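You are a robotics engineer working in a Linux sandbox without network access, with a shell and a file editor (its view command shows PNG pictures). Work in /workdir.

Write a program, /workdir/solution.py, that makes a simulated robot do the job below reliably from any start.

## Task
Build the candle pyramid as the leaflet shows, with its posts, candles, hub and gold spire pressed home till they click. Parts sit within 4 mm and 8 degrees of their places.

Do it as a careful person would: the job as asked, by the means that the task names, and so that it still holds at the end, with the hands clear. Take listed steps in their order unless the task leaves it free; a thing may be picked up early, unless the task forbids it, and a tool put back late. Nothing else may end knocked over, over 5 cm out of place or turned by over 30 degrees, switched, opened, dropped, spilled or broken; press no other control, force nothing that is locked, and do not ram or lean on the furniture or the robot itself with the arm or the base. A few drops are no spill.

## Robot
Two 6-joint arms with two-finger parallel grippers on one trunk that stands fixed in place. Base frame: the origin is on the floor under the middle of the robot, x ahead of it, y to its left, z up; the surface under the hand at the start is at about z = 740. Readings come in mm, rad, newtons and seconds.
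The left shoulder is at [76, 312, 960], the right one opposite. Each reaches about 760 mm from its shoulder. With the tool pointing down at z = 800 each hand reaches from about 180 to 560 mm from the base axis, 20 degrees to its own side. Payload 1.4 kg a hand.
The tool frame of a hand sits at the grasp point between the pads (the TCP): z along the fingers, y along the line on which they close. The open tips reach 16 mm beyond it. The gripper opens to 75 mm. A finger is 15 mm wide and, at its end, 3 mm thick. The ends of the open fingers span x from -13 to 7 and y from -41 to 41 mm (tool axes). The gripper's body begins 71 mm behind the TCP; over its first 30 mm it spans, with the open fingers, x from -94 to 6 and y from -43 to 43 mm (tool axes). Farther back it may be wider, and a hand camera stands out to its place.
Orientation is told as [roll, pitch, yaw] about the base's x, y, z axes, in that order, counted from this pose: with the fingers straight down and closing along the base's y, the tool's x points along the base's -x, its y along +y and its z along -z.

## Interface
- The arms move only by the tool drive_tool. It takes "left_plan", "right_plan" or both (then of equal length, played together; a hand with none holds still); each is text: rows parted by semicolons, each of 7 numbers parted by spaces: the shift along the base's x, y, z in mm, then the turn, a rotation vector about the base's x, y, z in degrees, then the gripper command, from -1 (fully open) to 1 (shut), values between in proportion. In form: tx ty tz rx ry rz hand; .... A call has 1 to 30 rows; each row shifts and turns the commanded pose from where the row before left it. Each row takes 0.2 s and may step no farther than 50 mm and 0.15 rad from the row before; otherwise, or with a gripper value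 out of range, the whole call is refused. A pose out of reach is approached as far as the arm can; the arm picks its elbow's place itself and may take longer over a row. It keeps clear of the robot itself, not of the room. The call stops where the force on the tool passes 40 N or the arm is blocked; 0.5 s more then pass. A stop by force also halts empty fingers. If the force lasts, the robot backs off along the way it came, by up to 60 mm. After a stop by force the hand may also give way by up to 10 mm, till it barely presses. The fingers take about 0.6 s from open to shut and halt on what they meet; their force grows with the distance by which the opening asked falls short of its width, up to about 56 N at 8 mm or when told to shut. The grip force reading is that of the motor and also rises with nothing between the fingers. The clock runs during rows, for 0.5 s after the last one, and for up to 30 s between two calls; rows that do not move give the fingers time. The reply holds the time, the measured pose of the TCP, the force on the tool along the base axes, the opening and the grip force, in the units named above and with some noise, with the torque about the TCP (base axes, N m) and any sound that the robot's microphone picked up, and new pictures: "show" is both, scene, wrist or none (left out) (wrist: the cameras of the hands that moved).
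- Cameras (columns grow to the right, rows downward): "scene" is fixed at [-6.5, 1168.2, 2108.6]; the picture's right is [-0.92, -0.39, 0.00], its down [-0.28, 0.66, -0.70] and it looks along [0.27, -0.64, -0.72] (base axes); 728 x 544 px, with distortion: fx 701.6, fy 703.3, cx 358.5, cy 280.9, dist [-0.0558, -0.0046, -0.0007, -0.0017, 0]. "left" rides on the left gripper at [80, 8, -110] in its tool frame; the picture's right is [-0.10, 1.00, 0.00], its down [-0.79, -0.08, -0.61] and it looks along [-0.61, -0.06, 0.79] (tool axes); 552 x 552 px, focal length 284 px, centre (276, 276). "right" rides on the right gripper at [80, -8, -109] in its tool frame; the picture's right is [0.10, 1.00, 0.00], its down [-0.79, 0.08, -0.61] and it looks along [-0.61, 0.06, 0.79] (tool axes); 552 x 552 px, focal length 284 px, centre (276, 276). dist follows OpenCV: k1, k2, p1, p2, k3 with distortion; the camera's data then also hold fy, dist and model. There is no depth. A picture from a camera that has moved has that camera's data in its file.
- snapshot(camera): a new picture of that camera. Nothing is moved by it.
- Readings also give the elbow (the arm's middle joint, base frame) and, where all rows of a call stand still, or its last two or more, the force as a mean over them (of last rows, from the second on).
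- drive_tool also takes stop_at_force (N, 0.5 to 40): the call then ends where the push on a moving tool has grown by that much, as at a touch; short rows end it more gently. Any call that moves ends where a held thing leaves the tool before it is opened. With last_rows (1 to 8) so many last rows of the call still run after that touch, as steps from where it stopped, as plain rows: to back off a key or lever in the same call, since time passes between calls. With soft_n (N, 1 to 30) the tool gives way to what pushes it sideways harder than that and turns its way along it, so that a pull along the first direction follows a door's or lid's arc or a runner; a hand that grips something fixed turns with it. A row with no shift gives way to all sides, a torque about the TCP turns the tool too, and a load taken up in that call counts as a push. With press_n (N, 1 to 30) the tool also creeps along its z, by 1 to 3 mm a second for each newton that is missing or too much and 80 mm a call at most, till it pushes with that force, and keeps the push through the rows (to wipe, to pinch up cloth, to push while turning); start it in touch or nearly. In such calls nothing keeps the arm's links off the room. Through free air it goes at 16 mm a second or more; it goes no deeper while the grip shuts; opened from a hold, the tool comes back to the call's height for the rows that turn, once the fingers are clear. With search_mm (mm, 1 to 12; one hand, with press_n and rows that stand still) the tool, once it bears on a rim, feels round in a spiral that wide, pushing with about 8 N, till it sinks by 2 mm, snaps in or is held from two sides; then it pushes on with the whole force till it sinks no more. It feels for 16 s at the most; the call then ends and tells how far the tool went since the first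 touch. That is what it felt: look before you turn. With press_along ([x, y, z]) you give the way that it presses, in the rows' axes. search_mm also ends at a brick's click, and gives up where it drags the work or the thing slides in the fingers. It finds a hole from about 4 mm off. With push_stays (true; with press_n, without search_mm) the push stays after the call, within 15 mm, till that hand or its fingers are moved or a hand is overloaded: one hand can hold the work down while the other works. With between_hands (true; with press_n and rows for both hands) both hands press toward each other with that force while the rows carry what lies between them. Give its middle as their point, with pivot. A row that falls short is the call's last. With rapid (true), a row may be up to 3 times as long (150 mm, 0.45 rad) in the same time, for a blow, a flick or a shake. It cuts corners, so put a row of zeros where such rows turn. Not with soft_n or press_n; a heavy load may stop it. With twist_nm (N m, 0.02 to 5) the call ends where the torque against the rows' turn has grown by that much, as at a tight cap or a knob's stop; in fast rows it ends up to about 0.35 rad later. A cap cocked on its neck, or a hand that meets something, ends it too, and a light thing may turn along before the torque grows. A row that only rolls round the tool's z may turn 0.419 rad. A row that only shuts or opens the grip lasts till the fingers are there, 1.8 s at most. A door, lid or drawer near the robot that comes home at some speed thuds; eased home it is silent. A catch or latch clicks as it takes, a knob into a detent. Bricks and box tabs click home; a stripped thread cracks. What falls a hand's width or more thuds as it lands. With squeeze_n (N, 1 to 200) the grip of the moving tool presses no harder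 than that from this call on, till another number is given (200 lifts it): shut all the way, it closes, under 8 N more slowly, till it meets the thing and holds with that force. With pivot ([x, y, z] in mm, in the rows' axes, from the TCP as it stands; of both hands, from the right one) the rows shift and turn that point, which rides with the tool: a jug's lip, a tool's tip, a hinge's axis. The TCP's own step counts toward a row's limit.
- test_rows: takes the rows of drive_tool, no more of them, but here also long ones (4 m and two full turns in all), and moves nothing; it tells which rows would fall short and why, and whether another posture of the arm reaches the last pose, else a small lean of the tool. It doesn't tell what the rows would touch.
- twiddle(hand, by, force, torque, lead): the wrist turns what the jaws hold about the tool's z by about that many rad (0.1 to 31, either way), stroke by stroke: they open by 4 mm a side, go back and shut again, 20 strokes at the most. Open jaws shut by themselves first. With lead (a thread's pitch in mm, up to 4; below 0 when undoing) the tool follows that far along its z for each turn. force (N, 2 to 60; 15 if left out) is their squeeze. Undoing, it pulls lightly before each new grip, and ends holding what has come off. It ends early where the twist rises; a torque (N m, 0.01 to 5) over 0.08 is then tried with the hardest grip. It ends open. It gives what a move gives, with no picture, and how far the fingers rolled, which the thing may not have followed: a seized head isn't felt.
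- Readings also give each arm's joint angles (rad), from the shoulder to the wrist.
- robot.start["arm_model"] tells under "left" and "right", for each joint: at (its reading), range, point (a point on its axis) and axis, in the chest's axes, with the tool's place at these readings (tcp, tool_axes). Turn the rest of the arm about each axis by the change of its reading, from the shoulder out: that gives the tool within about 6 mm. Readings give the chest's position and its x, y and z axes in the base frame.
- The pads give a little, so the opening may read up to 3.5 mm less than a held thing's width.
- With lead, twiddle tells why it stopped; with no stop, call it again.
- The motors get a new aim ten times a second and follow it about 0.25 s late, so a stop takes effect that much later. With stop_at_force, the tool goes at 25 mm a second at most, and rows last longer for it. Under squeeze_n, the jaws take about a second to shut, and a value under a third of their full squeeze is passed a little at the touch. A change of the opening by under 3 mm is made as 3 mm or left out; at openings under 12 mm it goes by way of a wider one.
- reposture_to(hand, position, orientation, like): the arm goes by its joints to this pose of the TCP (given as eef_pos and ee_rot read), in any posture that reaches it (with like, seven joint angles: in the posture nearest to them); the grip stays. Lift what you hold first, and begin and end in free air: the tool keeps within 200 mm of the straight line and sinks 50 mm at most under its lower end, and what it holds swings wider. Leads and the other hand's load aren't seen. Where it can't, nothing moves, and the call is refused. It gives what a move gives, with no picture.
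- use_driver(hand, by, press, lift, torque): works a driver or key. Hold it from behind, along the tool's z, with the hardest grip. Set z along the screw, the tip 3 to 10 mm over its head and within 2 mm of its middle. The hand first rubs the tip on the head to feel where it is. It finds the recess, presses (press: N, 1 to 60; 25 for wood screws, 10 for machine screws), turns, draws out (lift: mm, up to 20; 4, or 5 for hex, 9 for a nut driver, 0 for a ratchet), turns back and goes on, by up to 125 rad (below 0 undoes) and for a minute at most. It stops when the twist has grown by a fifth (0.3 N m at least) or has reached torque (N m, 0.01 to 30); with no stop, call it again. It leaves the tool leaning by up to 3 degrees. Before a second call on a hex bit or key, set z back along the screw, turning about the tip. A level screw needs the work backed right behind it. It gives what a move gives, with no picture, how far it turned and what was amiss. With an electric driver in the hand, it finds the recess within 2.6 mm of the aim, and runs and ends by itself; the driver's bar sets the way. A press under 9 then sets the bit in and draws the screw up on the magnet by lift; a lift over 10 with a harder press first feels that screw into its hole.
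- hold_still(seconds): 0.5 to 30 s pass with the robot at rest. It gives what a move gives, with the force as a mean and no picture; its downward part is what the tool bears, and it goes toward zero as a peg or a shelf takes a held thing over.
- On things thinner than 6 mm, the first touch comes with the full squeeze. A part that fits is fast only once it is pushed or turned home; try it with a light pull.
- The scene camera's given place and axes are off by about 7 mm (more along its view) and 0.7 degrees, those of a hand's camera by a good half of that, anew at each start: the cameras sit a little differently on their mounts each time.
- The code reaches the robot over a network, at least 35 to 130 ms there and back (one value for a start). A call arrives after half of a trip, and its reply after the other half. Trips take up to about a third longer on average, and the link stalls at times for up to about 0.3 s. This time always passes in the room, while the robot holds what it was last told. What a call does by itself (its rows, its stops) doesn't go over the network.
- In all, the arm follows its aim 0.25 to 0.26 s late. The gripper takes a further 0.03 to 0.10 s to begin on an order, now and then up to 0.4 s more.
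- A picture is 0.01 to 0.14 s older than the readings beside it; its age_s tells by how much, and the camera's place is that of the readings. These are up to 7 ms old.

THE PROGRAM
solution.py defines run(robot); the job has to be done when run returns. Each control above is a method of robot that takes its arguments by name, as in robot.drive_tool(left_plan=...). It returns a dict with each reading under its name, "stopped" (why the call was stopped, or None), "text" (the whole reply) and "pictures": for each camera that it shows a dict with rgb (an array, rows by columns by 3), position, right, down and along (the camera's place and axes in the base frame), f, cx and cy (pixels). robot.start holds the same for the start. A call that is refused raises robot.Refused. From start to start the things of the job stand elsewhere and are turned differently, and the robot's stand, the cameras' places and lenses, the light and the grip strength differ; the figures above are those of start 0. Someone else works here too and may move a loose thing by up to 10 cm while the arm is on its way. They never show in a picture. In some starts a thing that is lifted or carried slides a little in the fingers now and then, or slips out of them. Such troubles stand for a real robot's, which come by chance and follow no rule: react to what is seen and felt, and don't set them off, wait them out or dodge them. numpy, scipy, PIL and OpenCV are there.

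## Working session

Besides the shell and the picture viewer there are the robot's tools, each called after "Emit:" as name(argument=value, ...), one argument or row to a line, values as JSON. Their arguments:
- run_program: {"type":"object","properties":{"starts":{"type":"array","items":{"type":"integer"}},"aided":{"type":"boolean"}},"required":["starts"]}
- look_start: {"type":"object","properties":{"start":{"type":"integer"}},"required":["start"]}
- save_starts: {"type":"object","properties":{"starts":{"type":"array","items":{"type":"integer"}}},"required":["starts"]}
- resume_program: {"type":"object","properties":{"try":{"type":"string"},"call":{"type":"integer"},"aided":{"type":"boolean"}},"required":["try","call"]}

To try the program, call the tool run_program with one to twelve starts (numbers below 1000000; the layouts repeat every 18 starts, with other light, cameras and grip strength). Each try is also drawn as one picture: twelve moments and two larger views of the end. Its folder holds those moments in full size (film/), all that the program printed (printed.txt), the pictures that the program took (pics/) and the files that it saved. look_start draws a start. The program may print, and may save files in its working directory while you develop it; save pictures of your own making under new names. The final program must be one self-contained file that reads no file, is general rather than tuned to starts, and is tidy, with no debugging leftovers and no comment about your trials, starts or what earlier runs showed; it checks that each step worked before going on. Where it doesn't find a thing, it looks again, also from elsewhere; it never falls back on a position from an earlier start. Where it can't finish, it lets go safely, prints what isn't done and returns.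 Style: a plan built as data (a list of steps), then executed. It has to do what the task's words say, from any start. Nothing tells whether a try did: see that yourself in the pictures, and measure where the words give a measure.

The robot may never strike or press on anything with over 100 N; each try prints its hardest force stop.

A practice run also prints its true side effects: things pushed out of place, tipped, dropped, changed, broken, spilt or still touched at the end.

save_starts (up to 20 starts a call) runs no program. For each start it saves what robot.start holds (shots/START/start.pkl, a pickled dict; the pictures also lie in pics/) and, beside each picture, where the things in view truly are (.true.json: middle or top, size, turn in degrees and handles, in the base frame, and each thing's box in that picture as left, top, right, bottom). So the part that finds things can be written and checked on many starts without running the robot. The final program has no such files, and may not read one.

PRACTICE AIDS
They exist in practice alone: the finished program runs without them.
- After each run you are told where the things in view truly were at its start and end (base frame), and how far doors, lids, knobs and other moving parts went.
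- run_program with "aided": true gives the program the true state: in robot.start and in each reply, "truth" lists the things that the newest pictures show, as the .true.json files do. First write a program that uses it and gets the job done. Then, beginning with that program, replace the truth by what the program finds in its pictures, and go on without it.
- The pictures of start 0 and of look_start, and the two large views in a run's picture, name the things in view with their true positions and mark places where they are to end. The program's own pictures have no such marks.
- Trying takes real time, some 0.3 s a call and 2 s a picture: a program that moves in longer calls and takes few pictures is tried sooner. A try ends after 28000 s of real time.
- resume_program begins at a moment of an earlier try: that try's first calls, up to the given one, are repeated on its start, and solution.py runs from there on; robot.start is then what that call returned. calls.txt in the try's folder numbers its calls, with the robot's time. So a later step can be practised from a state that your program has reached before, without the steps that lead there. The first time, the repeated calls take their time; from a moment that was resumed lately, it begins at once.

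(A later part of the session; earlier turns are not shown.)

```bash
cd /workdir && cat src/00_head.py src/40_arm.py src/50_world.py
```

```text
"""Builds the candle pyramid of the leaflet with two arms.

Every part is a small solid model that is fitted to the edges in the hand cameras' pictures. One
Kalman filter holds the places of all parts and the errors of both arms. The job is the list PLAN:
each step finds its part, picks it, sets it in its seat and checks that it sits.
Lengths are in mm, angles in rad unless a name says otherwise, poses are 4 x 4 matrices.
"""
import re
from contextlib import suppress
from functools import cache

import cv2
import numpy as np
from scipy.linalg import block_diag
from scipy.spatial import ConvexHull, cKDTree

TABLE = 740.0
UP = np.array([0.0, 0.0, 1.0])
DEG = np.pi / 180
HANDS = ("left", "right")
OTHER_HAND = {"left": "right", "right": "left"}


# ---------------------------------------------------------------- poses

def turn(vector):
    return cv2.Rodrigues(np.asarray(vector, float))[0]


def turn_vector(R):
    skew = np.array([R[2, 1] - R[1, 2], R[0, 2] - R[2, 0], R[1, 0] - R[0, 1]]) / 2
    sine, cosine = np.linalg.norm(skew), (np.trace(R) - 1) / 2
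    if sine < 1e-6:
        return skew if cosine > 0 else cv2.Rodrigues(np.array(R))[0].ravel()
    return skew * np.arctan2(sine, cosine) / sine


def pose(position=(0, 0, 0), R=None):
    T = np.eye(4)
    T[:3, 3] = position
    if R is not None:
        T[:3, :3] = R
    return T


def at(x, y, z, yaw=0.0):
    return pose((x, y, z), turn(UP * yaw))


def inverse(T):
    return pose(-T[:3, :3].T @ T[:3, 3], T[:3, :3].T)


def carry(T, points):
    return np.asarray(points, float) @ T[:3, :3].T + T[:3, 3]


def shifted(T, shift):
    return pose(T[:3, 3] + shift, T[:3, :3])


def nudge(six):
    """The pose of a small shift (first three) and turn (last three)."""
    return pose(six[:3], turn(six[3:]))


def gap_between(A, B):
    """Shift and turn from pose A to pose B, in the base frame's axes."""
    return np.r_[B[:3, 3] - A[:3, 3], turn_vector(B[:3, :3] @ A[:3, :3].T)]


def moved(T, six):
    return pose(T[:3, 3] + six[:3], turn(six[3:]) @ T[:3, :3])


def adjoint(T):
    """Takes a small shift and turn, told in the frame T, to the frame that T is told in."""
    R = T[:3, :3]
    return np.block([[R, np.cross(T[:3, 3], R.T).T], [np.zeros((3, 3)), R]])


def tool_at(position, pitch, yaw=0.0, roll=0.0):
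    """A tool pose; with no pitch the fingers point down, with a negative one forward."""
    return pose(position, turn(UP * yaw) @ turn((0, pitch, 0)) @ turn((roll, 0, 0)) @ np.diag([-1.0, 1.0, -1.0]))


def bearing(way):
    return np.arctan2(way[1], way[0])


def heading(T):
    return bearing(T[:2, 0])


def lies(T):
    return T[2, 2] < 0.9


def wrap(angle, period=2 * np.pi):
    return (angle + period / 2) % period - period / 2


def ring(radius, count, first=0.0):
    angles = first + 2 * np.pi * np.arange(count) / count
    return radius * np.c_[np.cos(angles), np.sin(angles)]


def unit(vectors):
    return vectors / np.maximum(np.linalg.norm(vectors, axis=-1, keepdims=True), 1e-9)


# ---------------------------------------------------------------- arms

JOINTS = [0, 1, 3, 4, 5, 6]
UPRIGHT = np.array([0, 0, 90, 0, 90, 0]) * DEG
STIFFNESS = np.array([80, 80, 80, 14, 10, 10]) * 1e3            # N mm per rad
FRICTION = np.array([3.7, 9.5, 13, 12.5, 7, 6.5]) * 1e-3        # by how much a joint stays behind its command
SCATTER = np.array([2.5, 3.7, 5.3, 5.3, 3, 2.6]) * 1e-3         # and how much that differs from move to move
SHOULDER = np.eye(6)[1]
SHIFT_AND_TURN = np.repeat([1.0, 2.5e-3, 0.0], [3, 3, 6])
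OPENING = 75.0
DRIFT = np.repeat([0.8, 0.2 * DEG], 3)
ARM_ERRORS = np.concatenate([DRIFT, [0.012] * 6, [0.06] * 3, [7] * 3, [0.01] * 3, [0.002] * 6])


class Arm:
    """An arm's kinematics and readings, and how far its tool truly lies from where it is read.

    That error is a sum of: a drift, joint offsets, turns of the tool about the wrist's axes,
    a shift and a turn in the base frame, and the play in each joint.
    """

    def __init__(self, name, start):
        model, chest = start["arm_model"][name], np.array(start["chest position"])
        self.name = name
        self.zero, self.limits = np.array(model["at"])[JOINTS], np.array(model["range"])[JOINTS]
        self.pivots, self.axes = np.array(model["point"])[JOINTS] + chest, unit(np.array(model["axis"])[JOINTS])
        u, _, vt = np.linalg.svd(np.array(model["tool_axes"]).T)
        self.zero_tool = pose(model["tcp"] + chest, u @ vt)
        tool, jacobian, (foot, shoulder, elbow, wrist, swivel, roll) = self.forward(UPRIGHT)
        self.signs = np.sign(jacobian[3:].sum(0))
        self.foot, self.shoulder = foot[:2], complex(shoulder[0] - foot[0], shoulder[2])
        self.upper, self.fore = complex(*(elbow - shoulder)[::2]), complex(*(wrist - elbow)[::2])
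        self.link = swivel[0] - wrist[0]
        self.hand = carry(inverse(tool), (swivel[0], roll[1], roll[2]))
        self.errors, self.states = np.zeros(len(ARM_ERRORS)), None
        self.play, self.friction = np.zeros(6), FRICTION
        self.doubt = np.diag(np.r_[np.zeros(6), [1.2e-3] * 6] ** 2)
        self.opening, self.load = OPENING, None
        self.read = self.angles = None
        self.take(start)
        self.halt()
        self.bound_for, self.failed = self.read, []     # the goal of the last long move, and such goals that led to trouble

    def forward(self, angles):
        """The tool's pose, its Jacobian and the joints' places."""
        T, pivots, axes = np.eye(4), [], []
        for pivot, axis, angle in zip(self.pivots, self.axes, angles - self.zero):
            pivots.append(carry(T, pivot))
            axes.append(T[:3, :3] @ axis)
            R = turn(axis * angle)
            T = T @ pose(pivot - R @ pivot, R)
        T = T @ self.zero_tool
        return T, np.vstack([np.cross(axes, T[:3, 3] - pivots).T, np.transpose(axes)]), pivots

    def solve(self, T):
        """Joint angles for one or many tool poses; the elbow is straight where they are too far."""
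        x, z = T[..., :3, 0], T[..., :3, 2]
        centre = T[..., :3, 3] + T[..., :3, :3] @ self.hand
        out = centre[..., 0] - self.foot[0] + 1j * (centre[..., 1] - self.foot[1])
        along, side = ((v[..., 0] + 1j * v[..., 1]) / out * abs(out) for v in (z, x))
        link = along.real + 1j * z[..., 2]
        link = link / np.maximum(abs(link), 1e-9)
        reach = abs(out) + 1j * centre[..., 2] - self.link * link - self.shoulder
        a, b = abs(self.upper), abs(self.fore)
        bend = np.arccos(np.clip((abs(reach) ** 2 - a * a - b * b) / (2 * a * b), -1, 1))
        upper = np.angle(reach) - np.angle(a + b * np.exp(-1j * bend))
        shoulder = np.angle(self.upper) - upper
        elbow = np.angle(self.fore) - (upper - bend) - shoulder
        swivel = np.arcsin(np.clip(along.imag, -1, 1))
        level = (side.real + 1j * x[..., 2]) / link
        roll = np.arctan2(side.imag * np.cos(swivel) - level.real * np.sin(swivel), -level.imag)
        wrist = wrap(-np.angle(link) - shoulder - elbow)
        return UPRIGHT + self.signs * np.stack([np.angle(out), shoulder, elbow, wrist, swivel, roll], -1)

    def slack(self, angles):
        """How far the nearest joint is from its stop, or the elbow from being too straight to steer."""
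        stops = np.minimum(angles - self.limits[:, 0], self.limits[:, 1] - angles).min(-1)
        return np.minimum(stops, (angles[..., 2] - 0.75) / 2)

    def inward(self, T):
        """The level direction from a pose to the arm's foot."""
        return np.r_[unit(self.foot - T[:2, 3]), 0]

    def trail(self, angles):
        """Reading less command after each joint has gone down, and up. The shoulder rubs more, the more it bears."""
        levers = self.forward(angles)[1][2]
        sag = 0.004 * SHOULDER - levers / STIFFNESS * (self.load.kind.weight if self.load else 0)
        friction = self.friction + SHOULDER * 2.3e-5 * (abs(levers) - 340)
        return np.array([sag + friction, sag - friction])

    def halt(self):
        """The robot has set its command to about where the arm is."""
        self.command = self.angles
        self.doubt += np.diag((6 * SHIFT_AND_TURN) ** 2)

    def learn(self, run):
        """Corrects the command as it is believed to be, and the friction, by where a free move has ended."""
        went = abs(run) > 0.004
        H = np.hstack([np.linalg.inv(self.forward(self.angles)[1]), -np.diag(np.sign(run))])
        miss = (self.angles - self.command - np.choose(run > 0, self.trail(self.angles)))[went]
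        self.doubt += np.diag((0.18 * SHIFT_AND_TURN) ** 2)
        variance = H[went] @ self.doubt @ H[went].T + np.diag((SCATTER * (1 + 0.5 * (abs(run).max() > 0.3)))[went] ** 2)
        surprise = max(1, miss @ np.linalg.solve(variance, miss) / 20)
        gain = self.doubt @ H[went].T @ np.linalg.inv(variance * surprise)
        change = gain @ miss
        self.doubt -= gain @ H[went] @ self.doubt
        self.command, self.friction = self.command + H[:, :6] @ change[:6], self.friction + change[6:]

    def take(self, reply):
        """Notes the readings, and returns how far the joints have moved."""
        roll, pitch, yaw = reply[self.name + "_ee_rot"]
        self.read = tool_at(reply[self.name + "_eef_pos"], pitch, yaw, roll)
        self.gap = reply[self.name + "_finger_gap"]
        self.force = np.array(reply.get(self.name + "_mean force", reply[self.name + "_ft_force"]))
        angles = self.solve(self.read)
        change = angles - (angles if self.angles is None else self.angles)
        self.angles, self.play = angles, np.clip(self.play + change * (abs(change) > 0.002) / 0.005, -1, 1)
        self.effects = self.error_effects(angles)
        return np.linalg.norm(change)

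    def error_effects(self, angles):
        jacobian = self.forward(angles)[1]
        turns = np.vstack([np.zeros((3, 3)), jacobian[3:, 3:]])
        return np.hstack([np.eye(6), jacobian, turns, np.eye(6), jacobian * self.play])

    def pose(self):
        return moved(self.read, self.effects @ self.errors)

    def twist(self, size):
        H = np.zeros((6, size))
        H[:, self.states] = adjoint(pose(self.pose()[:3, 3])) @ self.effects
        return H

    def angles_for(self, T):
        """The joint readings at which the tool truly has this pose."""
        angles = self.solve(moved(T, -self.effects @ self.errors))
        for _ in range(2):
            angles = self.solve(moved(T, -self.error_effects(angles) @ self.errors))
        return angles

    def pose_at(self, angles):
        return moved(self.forward(angles)[0], self.error_effects(angles) @ self.errors)


# ---------------------------------------------------------------- what is known of the world

def spread(shift, tilt, height=None, spin=None):
    """Standard deviations of a pose: mm sideways and in height, degrees of tilt and of spin."""
    return np.array([shift, shift, shift if height is None else height,
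                     tilt * DEG, tilt * DEG, (tilt if spin is None else spin) * DEG])


JITTER = spread(0.15, 0.15)         # by how much one picture misjudges a part, however many edges it shows
EDGE_NOISE, SIZE_NOISE = 0.6, 0.7   # pixels: of one edge point, and of a part's apparent size


class Body:
    """A solid with a pose on its parent: an arm, another body, or the room."""

    def __init__(self, solid, parent=None, local=np.eye(4), kind=None):
        self.solid, self.parent, self.local, self.kind = solid, parent, local, kind
        self.states, self.seat, self.found = None, None, parent is not None
        self.stock = parent, local

    def pose(self):
        return self.local if self.parent is None else self.parent.pose() @ self.local

    def chain(self):
        """This body and the bodies that it rests on."""
        return [self] + (self.parent.chain() if isinstance(self.parent, Body) else [])

    def twist(self, size):
        """The small motion of this body, about the base frame's origin, for each error in the filter."""
        H = np.zeros((6, size)) if self.parent is None else self.parent.twist(size)
        if self.states is not None:
            T = self.pose()
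            H[:, self.states] += adjoint(pose(T[:3, 3], T[:3, :3] @ self.local[:3, :3].T))
        return H


class World:
    """The places of all parts and the errors of the arms and their cameras, with their joint covariance."""

    def __init__(self, start):
        self.covariance = np.zeros((0, 0))
        self.arms = {name: Arm(name, start) for name in HANDS}
        self.bodies, self.kit = [], []
        self.clicked, self.popped = False, 0    # by the sounds: whether the part last held is home, and how many posts are out
        for name, arm in self.arms.items():
            arm.states = self.grow(ARM_ERRORS)
            arm.camera = self.add(Body(None, arm, inverse(arm.read) @ View(start["pictures"][name]).pose))
            self.loosen(arm.camera, spread(3.5, 0.4))
            arm.fingers = [Body(finger, arm) for finger in FINGERS]
            arm.palm = Body(PALM, arm)
        self.take(start)
        for kind in LOOSE:
            thing = self.add(Body(kind.solid, kind=kind))
            self.kit.append(thing)
            for member, local in RACKS.get(kind, ()):
                self.kit.append(self.add(Body(member.solid, thing, local, member)))
                self.loosen(self.kit[-1], spread(0.4, 1.5, 0.3))

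    @property
    def parts(self):
        return [body for body in self.kit if body.chain()[-1].found]

    def all(self, kind):
        return [body for body in self.kit if body.kind is kind]

    def family(self, body):
        return [other for other in self.kit if body in other.chain()]

    def grow(self, deviations):
        size = len(self.covariance)
        self.covariance = np.pad(self.covariance, (0, len(deviations)))
        self.covariance[size:, size:] = np.diag(np.square(deviations))
        return slice(size, len(self.covariance))

    def add(self, body):
        body.states = self.grow(np.zeros(6))
        self.bodies.append(body)
        return body

    def loosen(self, body, deviations, frame=None):
        """Makes a body's pose less certain; the deviations may be told in some frame on its parent."""
        A = np.eye(6) if frame is None else adjoint(shifted(frame, -body.local[:3, 3]))
        self.covariance[body.states, body.states] += A @ np.diag(deviations ** 2) @ A.T

    def put(self, body, parent, T, deviations, twist=None):
        """The body is now at about the pose T and rides on this parent.

        What was known of its place is forgotten, unless the twist tells with which errors it goes.
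        """
        size = len(self.covariance)
        body.parent, body.local, body.found = parent, T if parent is None else inverse(parent.pose()) @ T, True
        link = np.eye(size)
        link[body.states] = 0
        if twist is not None:
            frame = pose(T[:3, 3], T[:3, :3] @ body.local[:3, :3].T)
            link[body.states] = adjoint(inverse(frame)) @ (twist - (0 if parent is None else parent.twist(size)))
        self.covariance = link @ self.covariance @ link.T
        self.loosen(body, deviations)

    def lose(self, body):
        """Nothing is known of where this body is, but that it was last here."""
        self.put(body, None, body.pose(), np.zeros(6))
        body.found, body.seat = False, None

    def hand_over(self, body, parent, deviations):
        self.put(body, parent, body.pose(), deviations, body.twist(len(self.covariance)))

    def put_as_seen(self, body, T, view):
        """Puts a body on the table where a picture shows it, and so with that camera's errors."""
        ray, follow = T[:3, 3] - view.pose[:3, 3], np.diag([1.0, 1, 1, 0, 0, 1])
        follow[:3, :3] -= np.outer(ray, UP) / ray[2]
        twist = adjoint(pose(T[:3, 3])) @ follow @ adjoint(pose(-T[:3, 3])) @ view.arm.camera.twist(len(self.covariance))
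        rough = max(5, np.ptp(body.solid.skin[:, :2], axis=0).max() / 12)
        self.put(body, None, T, spread(5, 6, 2) if lies(T) else spread(rough, 0.05, 0.05, 6), twist)

    def listen(self, reply):
        """A click fit snaps when it goes home. A post pops when it is levered out, and snaps again when it is back."""
        for sound in re.findall("snap|click|pop", reply["text"].partition("heard")[2]):
            if sound == "pop":
                self.popped = min(self.popped + 1, len(HOLES))
            elif self.popped:
                self.popped -= 1
            else:
                self.clicked = True

    def take(self, reply):
        for arm in self.arms.values():
            way = arm.take(reply)
            if way > 0.003:
                drift, keep = slice(arm.states.start, arm.states.start + 6), np.exp(-0.02 - way / 0.6)
                arm.errors[:6] *= keep
                self.covariance[drift] *= keep
                self.covariance[:, drift] *= keep
                self.covariance[drift, drift] += np.diag(DRIFT ** 2) * (1 - keep ** 2) * (1 if arm.angles[2] > 0.9 else 25)
            for side, finger in zip((1, -1), arm.fingers):
                finger.local = at(0, side * arm.gap / 2, 0)

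    def save(self):
        places = [(body.parent, body.local, body.found) for body in self.bodies]
        return self.covariance.copy(), [arm.errors.copy() for arm in self.arms.values()], places

    def restore(self, saved):
        self.covariance = saved[0].copy()
        for arm, errors in zip(self.arms.values(), saved[1]):
            arm.errors = errors.copy()
        for body, place in zip(self.bodies, saved[2]):
            body.parent, body.local, body.found = place

    def correct(self, change):
        for arm in self.arms.values():
            arm.errors = arm.errors + change[arm.states]
        for body in self.bodies:
            if change[body.states].any():
                body.local = moved(body.local, change[body.states])

    def arrange(self, view):
        grippers = [body for arm in self.arms.values() for body in arm.fingers + [arm.palm]]
        view.pose = view.arm.camera.pose()
        view.arrange([(body.solid, body.pose()) for body in self.parts + grippers])

    def fit(self, view, bodies):
        """Refines everything by the edges of these bodies in the picture. Returns how well each one matches."""
        size = len(self.covariance)
        total, quality, doubt = np.zeros(size), {}, None
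        for narrowing in (1, 0.35, 0.1, 0):
            self.arrange(view)
            view.balance()
            camera = view.arm.camera.twist(size)
            seen, H, lines, jitter = [], [], [], []
            for body in bodies:
                T = body.pose()
                points, pixels, normals, materials = view.outline(body.solid, T)
                if len(points) >= 10:
                    slope = view.edge_jacobian(points, normals)
                    seen.append(body)
                    H.append(adjoint(pose(-T[:3, 3])) @ (body.twist(size) - camera))
                    lines.append((np.c_[slope, np.cross(points - T[:3, 3], slope)], pixels, normals, materials))
                    ray = np.r_[points.mean(0) - view.pose[:3, 3], 0, 0, 0] * SIZE_NOISE / np.linalg.norm(pixels.std(0))
                    jitter.append(np.diag(JITTER ** 2) + np.outer(ray, ray))
            if not seen:
                return {}
            H = np.vstack(H)
            doubt = H @ self.covariance @ H.T + block_diag(*jitter)
            blocks = [slice(6 * k, 6 * k + 6) for k in range(len(seen))]
            edges = []
            for block, (J, pixels, normals, materials) in zip(blocks, lines):
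                blur = np.clip(narrowing * np.sqrt(np.einsum("ni,ij,nj", J, doubt[block, block], J) / len(J)), 0.8, 22)
                reach = round(2.5 * blur) + 3 + round(4 * narrowing)
                edges.append((J, blur, *view.edge_scores(pixels, normals, materials, reach)))
            shift = np.zeros(len(H))
            for cooling in np.geomspace(1.5, 0.25, 6):
                information, pull = np.zeros_like(doubt), np.zeros(len(H))
                for body, block, (J, blur, offsets, scores) in zip(seen, blocks, edges):
                    width = max(cooling * (blur + 2 * narrowing), EDGE_NOISE)
                    found, trust = pick_edges(offsets, scores, J @ shift[block], np.full(len(J), width))
                    weighted = J.T * trust / width ** 2 / max(1, len(J) / 40) ** 0.5
                    information[block, block], pull[block] = weighted @ J, weighted @ found
                    quality[body] = trust.mean(), len(J)
                gain = np.linalg.inv(np.eye(len(H)) + information @ doubt)
                step = gain @ (pull + information @ H @ total)
                shift = doubt @ step - H @ total
            change = self.covariance @ H.T @ step - total
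            self.correct(change)
            total += change
        spill = self.covariance @ H.T
        self.covariance -= spill @ gain @ information @ spill.T
        self.covariance = (self.covariance + self.covariance.T) / 2
        self.arrange(view)
        return {body: quality[body] for body in seen}
```

```bash
cd /workdir && cat src/75_seat.py src/80_build.py
```

```text
# ---------------------------------------------------------------- setting a held part in its seat

SPOTS = np.mgrid[-6:6.1:0.3, -5.1:5.2:0.3].reshape(2, -1).T     # outward from the arm's foot, and sideways
PRESS = (7, 12, 16, 20, 25, 30)                                 # newtons
SLIDE = 2.5                                                     # how far a part may slide in the fingers on its way
TOUCHES = 20


class Seating:
    """The held part, and the seat on the host that it is to go into."""

    def __init__(self, builder, arm, host, seat):
        self.moves, self.builder, self.arm, self.host, self.seat = builder.moves, builder, arm, host, seat
        self.part, self.kind = arm.load, arm.load.kind
        # From a rim: how far over it the part waits, how far under it a touch is aimed, and from where on it is in.
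        self.hover, self.dip, self.past = (2.5, 4.0, 1.6) if self.kind.gentle else (1.8, 5.5, 2.7)
        T = host.pose() @ seat
        x, y = unit(T[:2, 0] if self.kind.lean else T[:2, 3] - arm.foot)
        self.outward = np.array([[x, -y], [y, x]])

    def goal(self, height, aside=(0, 0)):
        """The tool's pose that holds the part over its seat."""
        T = shifted(self.host.pose() @ self.seat, np.r_[self.outward @ aside, height])
        return self.tipped(T, self.kind.lean)

    def tipped(self, T, angle):
        """The tool's pose when the part has the pose T and is then tipped about its foot."""
        return T @ pose(self.kind.foot, turn((0, angle, 0))) @ pose(-self.kind.foot) @ inverse(self.part.local)

    def offset(self):
        """Where the part's foot is from its seat: outward, sideways and up."""
        way = carry(self.part.pose(), self.kind.foot) - carry(self.host.pose() @ self.seat, self.kind.foot)
        return np.r_[way[:2] @ self.outward, way[2]]

    def foot(self):
        return carry(self.part.local, self.kind.foot)

    def look(self, slide=0.0):
        self.builder.look_at_load(self.arm, slide, self.host)

    def caught(self, starts):
        """For each place of touching down, the chance of dropping into a seat that lies at each spot.

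        An arm that is held up on its way down slides outward, so a touch on a firm host sweeps a short line.
        """
        way, (middle, half) = SPOTS - np.reshape(starts, (-1, 1, 2)), (0.3, 1.0) if self.kind.gentle else (1.2, 1.9)
        return 0.8 * np.exp(-((way[..., 0] - middle) / half) ** 4 - (way[..., 1] / self.kind.play) ** 2)

    def insert(self):
        kind, planned = self.kind, self.goal(0)
        self.moves.travel(self.arm, self.goal(kind.rims[0] + 24))
        if kind.gentle and self.builder.base in self.host.chain():
            self.builder.stand_by((self.host.pose() @ self.seat)[:3, 3] + UP * kind.rims[0])
        self.look(SLIDE)
        if np.linalg.norm(gap_between(planned, self.goal(0))[:2]) > 25:
            raise Trouble(f"the {self.host.kind.name} has been moved")
        if kind.gentle:
            self.moves.swoop(self.arm, self.goal(kind.rims[0] + 16), 8)
        for rim, floor in zip(kind.rims, (*np.add(kind.rims[1:], 2), kind.floor)):
            self.enter(rim, floor)

    def wait_over(self, rim, aside):
        """Brings the part down to just over a rim. Once it is past a higher rim, it stays under that one."""
        goal = self.goal(rim + self.hover, aside)
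        if rim == self.kind.rims[0]:
            self.moves.swoop(self.arm, goal, self.kind.stroke)
        else:
            self.moves.line(self.arm, shifted(goal, UP * 5.5), goal, stride=4)
        self.look()
        if self.offset()[2] > rim + self.hover + 8:
            raise Trouble(f"the {self.kind.name} is caught above its seat")

    def enter(self, rim, floor):
        """Touches down where the seat is likeliest, given the pictures and the misses, till the part is past the rim."""
        sight, depth = unit(self.arm.camera.pose()[:2, 2]) @ self.outward, 0.75 if self.builder.watcher else 1.1
        belief = (1 + ((SPOTS @ sight / depth) ** 2 + (SPOTS @ (-sight[1], sight[0]) / 0.6) ** 2) / 4) ** -3
        for _ in range(TOUCHES):
            chances = self.caught(SPOTS) @ belief
            for patience in (0.7, 0.55, 0.3, 0):
                self.wait_over(rim, SPOTS[chances.argmax()])
                sweep = self.caught(self.offset()[:2])[0]
                if sweep @ belief > patience * chances.max() or self.offset()[2] < rim - 3:
                    break
            self.lower(rim - self.dip)
            if self.offset()[2] > rim - 3.5 and not self.kind.gentle:
                self.moves.coax(self.arm, self.foot(), 5)
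            self.builder.shake(self.host)
            if self.offset()[2] < rim - self.past:
                if self.kind.lean:
                    upright = self.tipped(shifted(self.part.pose(), -UP * 3), -self.kind.lean)
                    self.moves.line(self.arm, upright, stride=3, free=False)
                self.sink(floor)
                if self.offset()[2] < rim - 4.5 or self.sticks(rim):
                    return
            belief *= 1 - sweep
        raise Trouble(f"the {self.kind.name} does not go into its seat")

    def sticks(self, rim):
        """Whether a part that is held up shows to be in so far that a lift would tug at its host."""
        if self.kind.lean or not self.kind.gentle:
            return False
        self.look()
        return self.offset()[2] < rim - 3

    def lower(self, height, back=0.0):
        way = self.offset()[2] - height
        if way > 0:
            goal = shifted(self.arm.pose(), -np.r_[self.outward[:, 0] * back, way])
            self.moves.line(self.arm, goal, stride=2 + way / 12, free=False)

    def sink(self, floor):
        """Lowers the part till it is down or is held up; by short stages, if it must not be dragged aside."""
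        first, stalls, gentle = self.offset(), 0, self.kind.gentle
        for _ in range(8):
            out, _, height = self.offset()
            if height < floor + 2.5 or stalls > gentle or gentle and out > max(first[0], 0) + 2:
                return
            self.lower(max(floor, height - (5.5 if gentle else 99)), np.clip(out - first[0], -1, 1))
            stalls = stalls + 1 if self.offset()[2] > height - 1.2 else 0

    def bottom_out(self):
        """Works the part down to the bottom."""
        kind, world, height = self.kind, self.builder.world, np.inf
        while not world.clicked and kind.floor + 2.5 + 2 * kind.click < self.offset()[2] < height - 0.3:
            height = self.offset()[2]
            if kind.gentle:
                self.moves.push(self.arm, 3, self.foot())
            else:
                self.moves.coax(self.arm, self.foot(), min(height + 3, 9))
        if kind.click:
            self.press_home()
        elif not kind.gentle:
            self.moves.push(self.arm, 3, self.foot())

    def press_home(self):
        """Presses harder and harder till the part clicks. A post that was out before is not what snaps now."""
        world = self.builder.world
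        earlier, world.popped = world.popped, 0
        for force in PRESS:
            *aside, height = self.offset()
            if world.clicked or world.popped or height > 4 + force / 3 or np.linalg.norm(aside) > 7 + force / 2:
                break
            self.moves.push(self.arm, force, self.foot(), self.kind.slant)
        world.popped = min(world.popped + earlier, len(HOLES))


# ---------------------------------------------------------------- building

PICK_MARGINS = (7.0, 5.5, 4.0)              # of each open finger from the part, as its neighbours allow
PLACE_MARGIN, STRADDLE_MARGIN = 3.0, 4.0
RELEASE = 2 * PLACE_MARGIN + 1.5            # by how much the fingers open to let go
SAG = 4.5                                   # by how much the arm at least gives under the weight of the vane rack
ROOMY = 352.0                               # from this x on, the robot's own front does not hinder a grip on a vane

# Views of the table: the point looked at, the distance, the elevation and the turn from the arm's own direction.
SURVEY = [((470, -330), 400, 50, 0), ((500, -120), 430, 44, -12), ((460, -30), 370, 58, 14),
          ((470, 330), 400, 50, 0), ((350, 210), 330, 66, 8), ((500, 120), 430, 44, 12), ((460, 30), 370, 58, -14)]
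SEARCH = [((x, side * y), 340, elevation, side * aside) for elevation, aside in ((62, 15), (50, -22))
          for x in (350, 470, 590) for y in (60, 240, 430) for side in (1, -1)]


def viewpoint(arm, target, distance, elevation, side=0.0):
    """The tool pose from which the camera sees a point, well below the fingertips; a flatter one if that is out of reach."""
    azimuth = bearing(target[:2] - arm.foot) + side * DEG
    eye = target - distance * turn(UP * azimuth) @ turn((0, elevation * DEG, 0))[:, 0]
    tool = tool_at(eye, (elevation - 72) * DEG, azimuth) @ pose(-arm.camera.local[:3, 3])
    if elevation > 35 and arm.slack(arm.angles_for(tool)) < 0.02:
        return viewpoint(arm, target, distance, elevation - 4, side)
    return tool


def resting(part):
    """The poses in which a part can be left on the table for a moment."""
    yaws = heading(part.pose()) + np.array([0] if part.kind.headings > 3 else [0, 40, -40]) * DEG
    return [at(0, 0, 0, yaw) for yaw in yaws] + (lying(part.kind)[::3] if lies(part.pose()) else [])


def as_held(arm):
    """The pose of a held part that is lowered, just as it is, till it or a fingertip is at the table."""
    T, (fingers, _) = arm.load.pose(), gripper_points(OPENING)
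    lowest = min(carry(T, arm.load.solid.skin)[:, 2].min(), carry(arm.pose(), fingers)[:, 2].min() - 2)
    return pose(UP * (T[2, 3] - lowest), T[:3, :3])


def cheapest(plans):
    return min(plans, key=lambda plan: plan[0])


class Builder:
    def __init__(self, robot):
        self.world = World(robot.start)
        self.sight, self.moves = Sight(robot, self.world), Moves(robot, self.world)
        self.arms = list(self.world.arms.values())
        self.base, self.rotor = self.world.all(BASE)[0], self.world.all(TURNTABLE)[0]
        self.rack, self.shoved = self.world.all(VANE_RACK)[0], 0.0
        self.active, self.watcher = self.arms[0], None      # the arm that works, and one that is out to watch it
        self.step = self.kept = None                        # the step under way, and a part held through its last trouble

    def begin(self, step):
        self.step, self.kept = step, None
        for arm in self.arms:
            arm.failed = []

    # ------------------------------------------------------------ finding

    def home(self, arm):
        return tool_at((285, np.sign(arm.foot[1]) * 330, 1000), -15 * DEG)

    def nearer(self, point):
        return min(self.arms, key=lambda arm: np.linalg.norm(arm.foot - point[:2]))

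    def use(self, arm):
        """Parks the other arm, if that one is still out."""
        other = self.world.arms[OTHER_HAND[arm.name]]
        if other in (self.active, self.watcher):
            self.moves.travel(other, self.home(other))
        self.active, self.watcher = arm, None

    def stand_by(self, target):
        """Brings the idle hand to where its camera sees a point from the side, clear of the hand that comes down there."""
        arm, cloud = self.world.arms[OTHER_HAND[self.active.name]], np.vstack(gripper_points(OPENING))
        descent = cKDTree(np.vstack([carry(self.active.pose(), cloud) - UP * way for way in (0, 25, 50)]))
        for distance, side in ((290, 0), (290, 12), (330, 12), (330, 0), (370, 12), (370, 0), (410, 0)):
            tool = viewpoint(arm, target, distance, 20, -side * np.sign(arm.foot[1]))
            if arm.slack(arm.angles_for(tool)) > 0.05 and descent.query(carry(tool, cloud))[0].min() > 38:
                with suppress(Trouble):
                    self.watcher = arm
                    return self.moves.travel(arm, tool)

    def look(self, arm, part, *needed):
        if self.watcher:
            self.sight.watch(self.watcher, part)
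        self.sight.look(arm, part, *needed)

    def missing(self):
        return [body for body in self.world.kit if body.parent is None and not body.found]

    def look_over(self, target, distance, elevation, side):
        """Looks at a point with the nearer hand, or with one that holds a part, and seeks there what is missing."""
        arm = next((arm for arm in self.arms if arm.load), self.nearer(target))
        self.use(arm)
        self.moves.travel(arm, viewpoint(arm, np.r_[target, TABLE][:3], distance, elevation, side))
        view = self.sight.look(arm)
        for body in self.missing():
            self.seek(view, body)

    def seek(self, view, body):
        """A part that has slipped or been knocked may also be caught over its seat, or lie on its side."""
        step, kind, sight = self.step, body.kind, self.sight
        rack, seat = body.stock
        if rack and sight.confirm(view, body, rack, [rack.pose() @ seat]):
            return
        if step.kind is kind and step.host:
            host = self.world.all(step.host)[0]
            spins = np.arange(-60, 60, 15) * DEG if kind is CROWN else [0]
            guesses = [step.seat] + [step.seat @ at(0, 0, rim, spin) for rim in kind.rims for spin in spins]
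            if sight.confirm(view, body, host, [host.pose() @ T for T in guesses]):
                return
        rests = (standing(kind) if kind.stands else []) + (fallen(kind) if kind.rolls and step.action == "fit" else [])
        if rests:
            sight.locate(view, body, rests)

    def calibrate(self, step):
        """Learns how the cameras sit, and brings both hands to their waiting places."""
        for arm in self.arms:
            self.sight.calibrate(arm)
            self.moves.glide(arm, [arm.angles_for(self.home(arm))])

    def survey(self, step):
        """Looks over the table with both hands."""
        for view in SURVEY:
            self.look_over(*view)
        self.search()

    def search(self):
        """Looks for what is missing from more and more places, beginning where it was last."""
        for body in self.missing():
            last = body.pose()[:2, 3]
            for view in sorted(SEARCH, key=lambda view: np.linalg.norm(view[0] - last) - 6 * view[2]):
                if not body.found:
                    with suppress(Trouble):
                        self.look_over(*view)
            if not body.found:
                raise Trouble(f"the {body.kind.name} is not to be seen")

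    # ------------------------------------------------------------ choosing

    def obstacles(self, part):
        return Obstacles(placed(body for body in self.world.parts if body is not part))

    def carry_plan(self, part, start, goal, bound=np.inf):
        """The cheapest (cost, arm, grip) that takes a part from one pose to another."""
        obstacles, kind, best = self.obstacles(part), part.kind, (np.inf, None, None)
        for arm in self.arms:
            pick, place = Access(arm, kind, start, obstacles, PICK_MARGINS[-1]), Access(arm, kind, goal, obstacles, PLACE_MARGIN)
< truncated lines 298-402 >
...t, False

    def pick(self, arm, part, grip):
        """Lifts a part. If the arm sags, a vane has jammed in its slot and taken the rack along."""
        parent, height = part.parent, part.kind.rims[0] + 22
        self.hold(arm, part, grip)
        low = arm.pose()
        self.moves.rise(arm, height)
        if parent is self.rack and arm.pose()[2, 3] < low[2, 3] + height - SAG:
            self.moves.line(arm, low, stride=5, free=False)
            self.let_go(arm, parent)
            raise Trouble(f"the {part.kind.name} has jammed in its rack", parent)
        self.look_at_load(arm, SLIDE)

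    def look_at_load(self, arm, slide, *needed):
        if arm.gap < arm.load.kind.width - 7:
            raise Trouble(f"the {arm.load.kind.name} has slipped out")
        self.world.loosen(arm.load, spread(0.15, 0.4, 0.15 + slide), arm.load.local)
        self.look(arm, arm.load, *needed)

    def let_go(self, arm, parent):
        """The held part stays where it is, on this parent."""
        part = arm.load
        self.moves.relax(arm)
        self.world.hand_over(part, parent, spread(0.8, 1.0))
        arm.load = None
        self.moves.grip(arm, arm.gap + RELEASE)
        self.moves.rise(arm, hover_height(part.kind, part.pose(), arm.pose()))
        self.look(arm, part)

    def set_down(self, arm, T):
        """Sets the held part on the table."""
        part = arm.load
        T = T @ self.place_plan(arm, T)[1]
        self.moves.travel(arm, shifted(T, UP * 24) @ inverse(part.local))
        with suppress(Trouble):
            self.look_at_load(arm, SLIDE)
        self.moves.swoop(arm, shifted(T, UP * 2) @ inverse(part.local), 10)
        self.moves.line(arm, shifted(arm.pose(), UP * (T[2, 3] - part.pose()[2, 3] - 2)), stride=2, free=False)
        self.let_go(arm, None)
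        if not lies(T):
            self.world.put(part, None, at(*part.pose()[:2, 3], TABLE, heading(part.pose())), spread(2, 0.05, 0.05, 2))

    def relay(self, parts, goal):
        """Takes one of the parts to a place on the table from which a hand can bring it to the goal."""
        best = (2 * AWKWARD, None)
        rests = [T for T in resting(parts[0]) if parts[0].kind.stands or lies(T)]
        for rank, stop in enumerate(self.stops(parts[0], rests) if rests else []):
            if best[0] < 3 + rank / 10:
                break
            onward = self.carry_plan(parts[0], stop, goal, min(AWKWARD, best[0] - 0.5))[0]
            if onward < np.inf:
                cost, *plan = self.parts_plan(parts, stop, best[0] - onward)
                best = cheapest([best, (cost + onward, *plan, stop)])
        if best[1]:
            _, arm, grip, part, stop = best
            self.pick(arm, part, grip)
            self.set_down(arm, stop)

    def shove(self, way):
        """Slides the vane rack along its own x, with both open fingers against one of its long sides."""
        moves, rack, side = self.moves, self.rack, np.sign(way)
        arm = self.nearer(rack.pose()[:2, 3])
        touch = tool_at((RACK_SIDES[0] - 21 if way > 0 else RACK_SIDES[1] + 7, 0, 21), 0)
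        self.use(arm)
        arm.opening = OPENING
        moves.travel(arm, rack.pose() @ at(-7 * side, 0, 60) @ touch)
        self.sight.look(arm, rack)
        moves.line(arm, rack.pose() @ at(-7 * side, 0, 60) @ touch, rack.pose() @ at(-7 * side, 0, 0) @ touch)
        before, lead = rack.pose(), 0.0
        for _ in range(2):
            moves.line(arm, before @ at(way + lead, 0, 0) @ touch, stride=5, free=False)
            made, _, lifted = (inverse(before) @ arm.pose() @ inverse(touch))[:3, 3]
            made -= 0.9 * lifted * (way > 0)    # the fingers' slanting edges ride up
            lead = np.clip(way - made, -30, 30)
        rack.local, self.shoved = before @ at(made, 0, 0), self.shoved + made
        self.world.loosen(rack, spread(3, 0, 0, 2))
        moves.line(arm, *(rack.pose() @ at(-9 * side, 0, height) @ touch for height in (3, 60)))
        self.sight.look(arm, rack)

    def misfit(self, part, host, seat):
        """By how much a part is aside from its seat, above it, and tilted. The crown plate's holes count, too."""
        gap = gap_between(alike(part.kind, host.pose() @ seat, part.pose()), part.pose())
        holes = (part.kind is CROWN) * gap[5] * HOLES[0, 0]
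        return np.linalg.norm([*gap[:2], holes]), gap[2], np.linalg.norm(gap[3:5])

    def turn_rotor(self, yaw, tolerance):
        """Turns the turntable, with all that it carries, to this angle on the base."""
        for _ in range(8):
            wanted = wrap(yaw - heading(self.rotor.local))
            if abs(wanted) < tolerance:
                return
            strokes = int(abs(wanted) / (95 * DEG)) + 1
            plans = (self.stroke_plan(wanted / count) for count in (strokes, strokes + 1, 2 * strokes + 2))
            plan = next((plan for plan in plans if plan[0] < AWKWARD), None)
            if plan is None:
                raise Trouble("no hand can turn the turntable")
            self.stroke(*plan[1:])
        raise Trouble("the turntable does not turn as it should")

    def stroke_plan(self, angle):
        """The cheapest (cost, arm, grip, handle, way to hold it, angle) that turns the rotor by this angle."""
        vanes, hubs = ([body for body in self.world.all(kind) if body.seat] for kind in (VANE, HUB))
        handles = [(vane, way) for vane in vanes for way in STRADDLES] or [(body, body.kind) for body in hubs or [self.rotor]]
        local, plans = self.rotor.local, []
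        for handle, way in handles:
            ends = []
            for self.rotor.local in (local @ at(0, 0, 0, angle), local):
                obstacles = self.obstacles(handle)
                ends.append([Access(arm, way, handle.pose(), obstacles, PLACE_MARGIN + 1) for arm in self.arms])
            for arm, end, start in zip(self.arms, *ends):
                cost, grip = best_grip(start, end, 2 * np.pi)
                plans.append((cost + 1.5 * (arm is not self.active), arm, grip, handle, way, angle))
        return cheapest(plans)

    def stroke(self, arm, grip, handle, way, angle):
        """Takes the rotor round by a handle. A vane is only straddled, so that nothing tugs at the shaft."""
        moves, rotor = self.moves, self.rotor
        touch, lag = np.sign(angle) * np.array(STRADDLES.get(way, (0, 0))) * DEG
        if way in STRADDLES:
            self.reach(arm, handle, grip, way.width + 2 * STRADDLE_MARGIN)
        else:
            self.take(arm, handle, grip)
        axis, tool = pose(rotor.pose()[:3, 3]), arm.pose()
        steps = np.linspace(0, angle + lag, int(abs(angle + lag) / (6 * DEG)) + 2)[1:]
        moves.line(arm, *(axis @ at(0, 0, 0, a) @ inverse(axis) @ tool for a in (*steps, angle + lag - touch)), free=False)
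        rotor.local = rotor.local @ at(0, 0, 0, gap_between(tool, arm.pose())[5] - lag + touch)
        self.shake(rotor)
        if way not in STRADDLES:
            moves.relax(arm)
            moves.grip(arm, arm.gap + RELEASE)
        moves.rise(arm, hover_height(handle.kind, handle.pose(), arm.pose()))
        self.sight.look(arm, handle)

    def spare(self, kind):
        """The parts of a kind that are still to be fitted; one that has fallen or is on the pyramid goes first."""
        parts = [body for body in self.world.all(kind) if not body.seat]
        return [body for body in parts if self.base in body.chain() or lies(body.pose())] or parts

    def fetch(self, step, host):
        """Picks up a part in such a way that it can be brought to the step's seat."""
        parts = self.spare(step.kind)
        if self.rotor in host.chain() and step.seat[:2, 3].any() and not lies(parts[0].pose()):
            self.aim(step)
        cost = self.parts_plan(parts, host.pose() @ step.seat)[0]
        if cost > 2.5 and parts[0].parent is self.rack and (way := self.best_shove(parts)) > 8:
            self.shove(way)
        elif cost > AWKWARD:
            self.relay(parts, host.pose() @ step.seat)
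        cost, arm, grip, part = self.parts_plan(parts, host.pose() @ step.seat)
        if cost == np.inf:
            raise Trouble(f"no hand can bring the {step.kind.name} to its seat")
        self.pick(arm, part, grip)

    def bring(self, step, host):
        """Sets the held part, or else one that is fetched, in the step's seat. Returns that part."""
        if not self.active.load:
            self.fetch(step, host)
        arm, part = self.active, self.active.load
        cost, spin = self.place_plan(arm, host.pose() @ step.seat)
        if cost == np.inf:
            self.put_aside(arm)
            raise Trouble(f"the {part.kind.name} lay badly in the fingers")
        seating = Seating(self, arm, host, step.seat @ spin)
        seating.insert()
        seating.bottom_out()
        self.let_go(arm, host)
        return part

    def press_down(self, part, host, seat):
        """Takes hold of a part that is in its seat but not at the bottom of it, and works it down."""
        cost, arm, grip = self.carry_plan(part, part.pose(), part.pose())
        if cost == np.inf:
            raise Trouble(f"no hand can get at the {part.kind.name}")
        self.hold(arm, part, grip)
        Seating(self, arm, host, alike(part.kind, seat, inverse(host.pose()) @ part.pose())).bottom_out()
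        self.let_go(arm, host)

    def press_on(self, part, spot):
        """Presses on a spot of a part with the shut fingers, till something snaps. Returns whether a hand got there."""
        world, moves, obstacles = self.world, self.moves, self.obstacles(part)
        cost, grip, arm = cheapest((*Access(arm, SPOT, part.pose() @ spot, obstacles, 0).best(), arm) for arm in self.arms)
        if cost == np.inf:
            return False
        self.use(arm)
        arm.opening, popped = 0.0, world.popped
        moves.travel(arm, part.pose() @ spot @ at(0, 0, 20) @ grip)
        self.sight.look(arm, part)
        moves.swoop(arm, part.pose() @ spot @ at(0, 0, 3) @ grip, 10)
        moves.line(arm, shifted(arm.pose(), -UP * 5), stride=2, free=False)
        for force in PRESS[:4]:
            if world.popped == popped:
                moves.push(arm, force, LOWEST_CORNER, SPOT.slant)
        moves.relax(arm)
        moves.rise(arm, 12)
        moves.retreat(arm, 60)
        return True

    def is_home(self, part, host, seat):
        aside, height, tilt = self.misfit(part, host, seat)
        return self.world.clicked if part.kind.click else np.hypot(aside, height) < 3.2 and tilt < 15 * DEG

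    def put_aside(self, arm):
        """Sets the held part back in its rack, or else on a free spot of the table."""
        rack, seat = arm.load.stock
        cost, spin = self.place_plan(arm, rack.pose() @ seat) if rack else (np.inf, None)
        if cost < AWKWARD:
            Seating(self, arm, rack, seat @ spin).insert()
            self.let_go(arm, rack)
            return
        choices = resting(arm.load), [as_held(arm)], lying(arm.load.kind)[::3]
        stops = [T for rests in choices for T in self.stops(arm.load, rests)[:150]]
        stop = next((T for T in stops if self.place_plan(arm, T)[0] < 5), None)
        if stop is None:
            raise Trouble(f"there is no place to put the {arm.load.kind.name} down")
        self.set_down(arm, stop)

    # ------------------------------------------------------------ the steps

    def aim(self, step):
        """Turns the rotor so that the step's seat is easy to fill."""
        angle = self.best_rotor_turn(self.spare(step.kind), self.world.all(step.host)[0], step.seat)
        self.turn_rotor(heading(self.rotor.local) + angle, 11 * DEG)

    def fit(self, step):
        """Fetches a part and sets it in its seat. One that is in there already is not lifted, only pressed down."""
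        world, kind = self.world, step.kind
        host, part = world.all(step.host)[0], self.spare(kind)[0]
        aside, height, tilt = self.misfit(part, host, step.seat)
        if self.active.load or aside > 6 or not -6 < height < kind.rims[-1] - 3 or tilt > 20 * DEG:
            part = self.bring(step, host)
        elif not self.is_home(part, host, step.seat):
            self.press_down(part, host, step.seat)
        if not self.is_home(part, host, step.seat):
            raise Trouble(f"the {kind.name} is not home", part)
        part.seat, seat = step, host.pose() @ step.seat
        spin = wrap(heading(inverse(seat) @ part.pose()), kind.period or 1e-6)
        world.put(part, host, seat @ at(0, 0, 0, spin), spread(0.15, 0.1, 0.3, 2) if kind.click else spread(0.4, 0.7, 0.4, 2))

    def replace(self, step):
        """Draws the vane rack back to where it stood."""
        if self.shoved > 15:
            self.shove(-self.shoved)

    def align(self, step):
        self.turn_rotor(heading(step.seat), 3.5 * DEG)

    def finish(self, step):
        """Leaves the hands empty and clear of the work."""
        self.moves.retreat(self.active, 30)
        self.use(self.active)
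        if self.active.load:
            self.put_aside(self.active)
        self.moves.travel(self.active, self.home(self.active))

    def secure(self):
        """If a post has been levered out of its fit, presses on the crown plate over one post after the other."""
        world, crown, firm = self.world, self.world.all(CROWN)[0], 0
        for spot in OVER_POSTS:
            if (popped := world.popped) and crown.seat and not self.active.load:
                firm += self.press_on(crown, spot) and world.popped <= popped
        if firm == len(OVER_POSTS):
            world.popped = 0

    def recover(self, suspect):
        """Gets the hand clear, takes another look at the suspect, and finds what has been lost.

        A part that is still in the hand after two troubles is put aside, to be gripped anew.
        """
        arm = self.active
        arm.failed.append(arm.bound_for)
        self.moves.relax(arm)
        if arm.load and arm.gap < arm.load.kind.width - 7:
            suspect, arm.load = arm.load, None
            self.world.lose(suspect)
        if not arm.load and arm.opening == 0:
            self.moves.grip(arm, max(arm.gap + 8, 30))
        self.moves.retreat(arm, 50)
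        if suspect and suspect is not arm.load:
            place = suspect.pose()[:3, 3].clip((300, -480, TABLE), (620, 420, TABLE + 120))
            self.shake(suspect)
            if suspect.parent is None and suspect.kind.rolls:
                self.world.lose(suspect)
            self.look_over(place, 340, 55, 0)
            for body in suspect.chain()[::-1]:
                share, count = merit(self.sight.quality, [body])
                if not body.seat and share < SURE and (body is suspect or count >= 40):
                    self.world.lose(body)
                    break
        self.search()
        self.kept = None if arm.load is self.kept else arm.load
        if arm.load and not self.kept:
            self.put_aside(arm)
```

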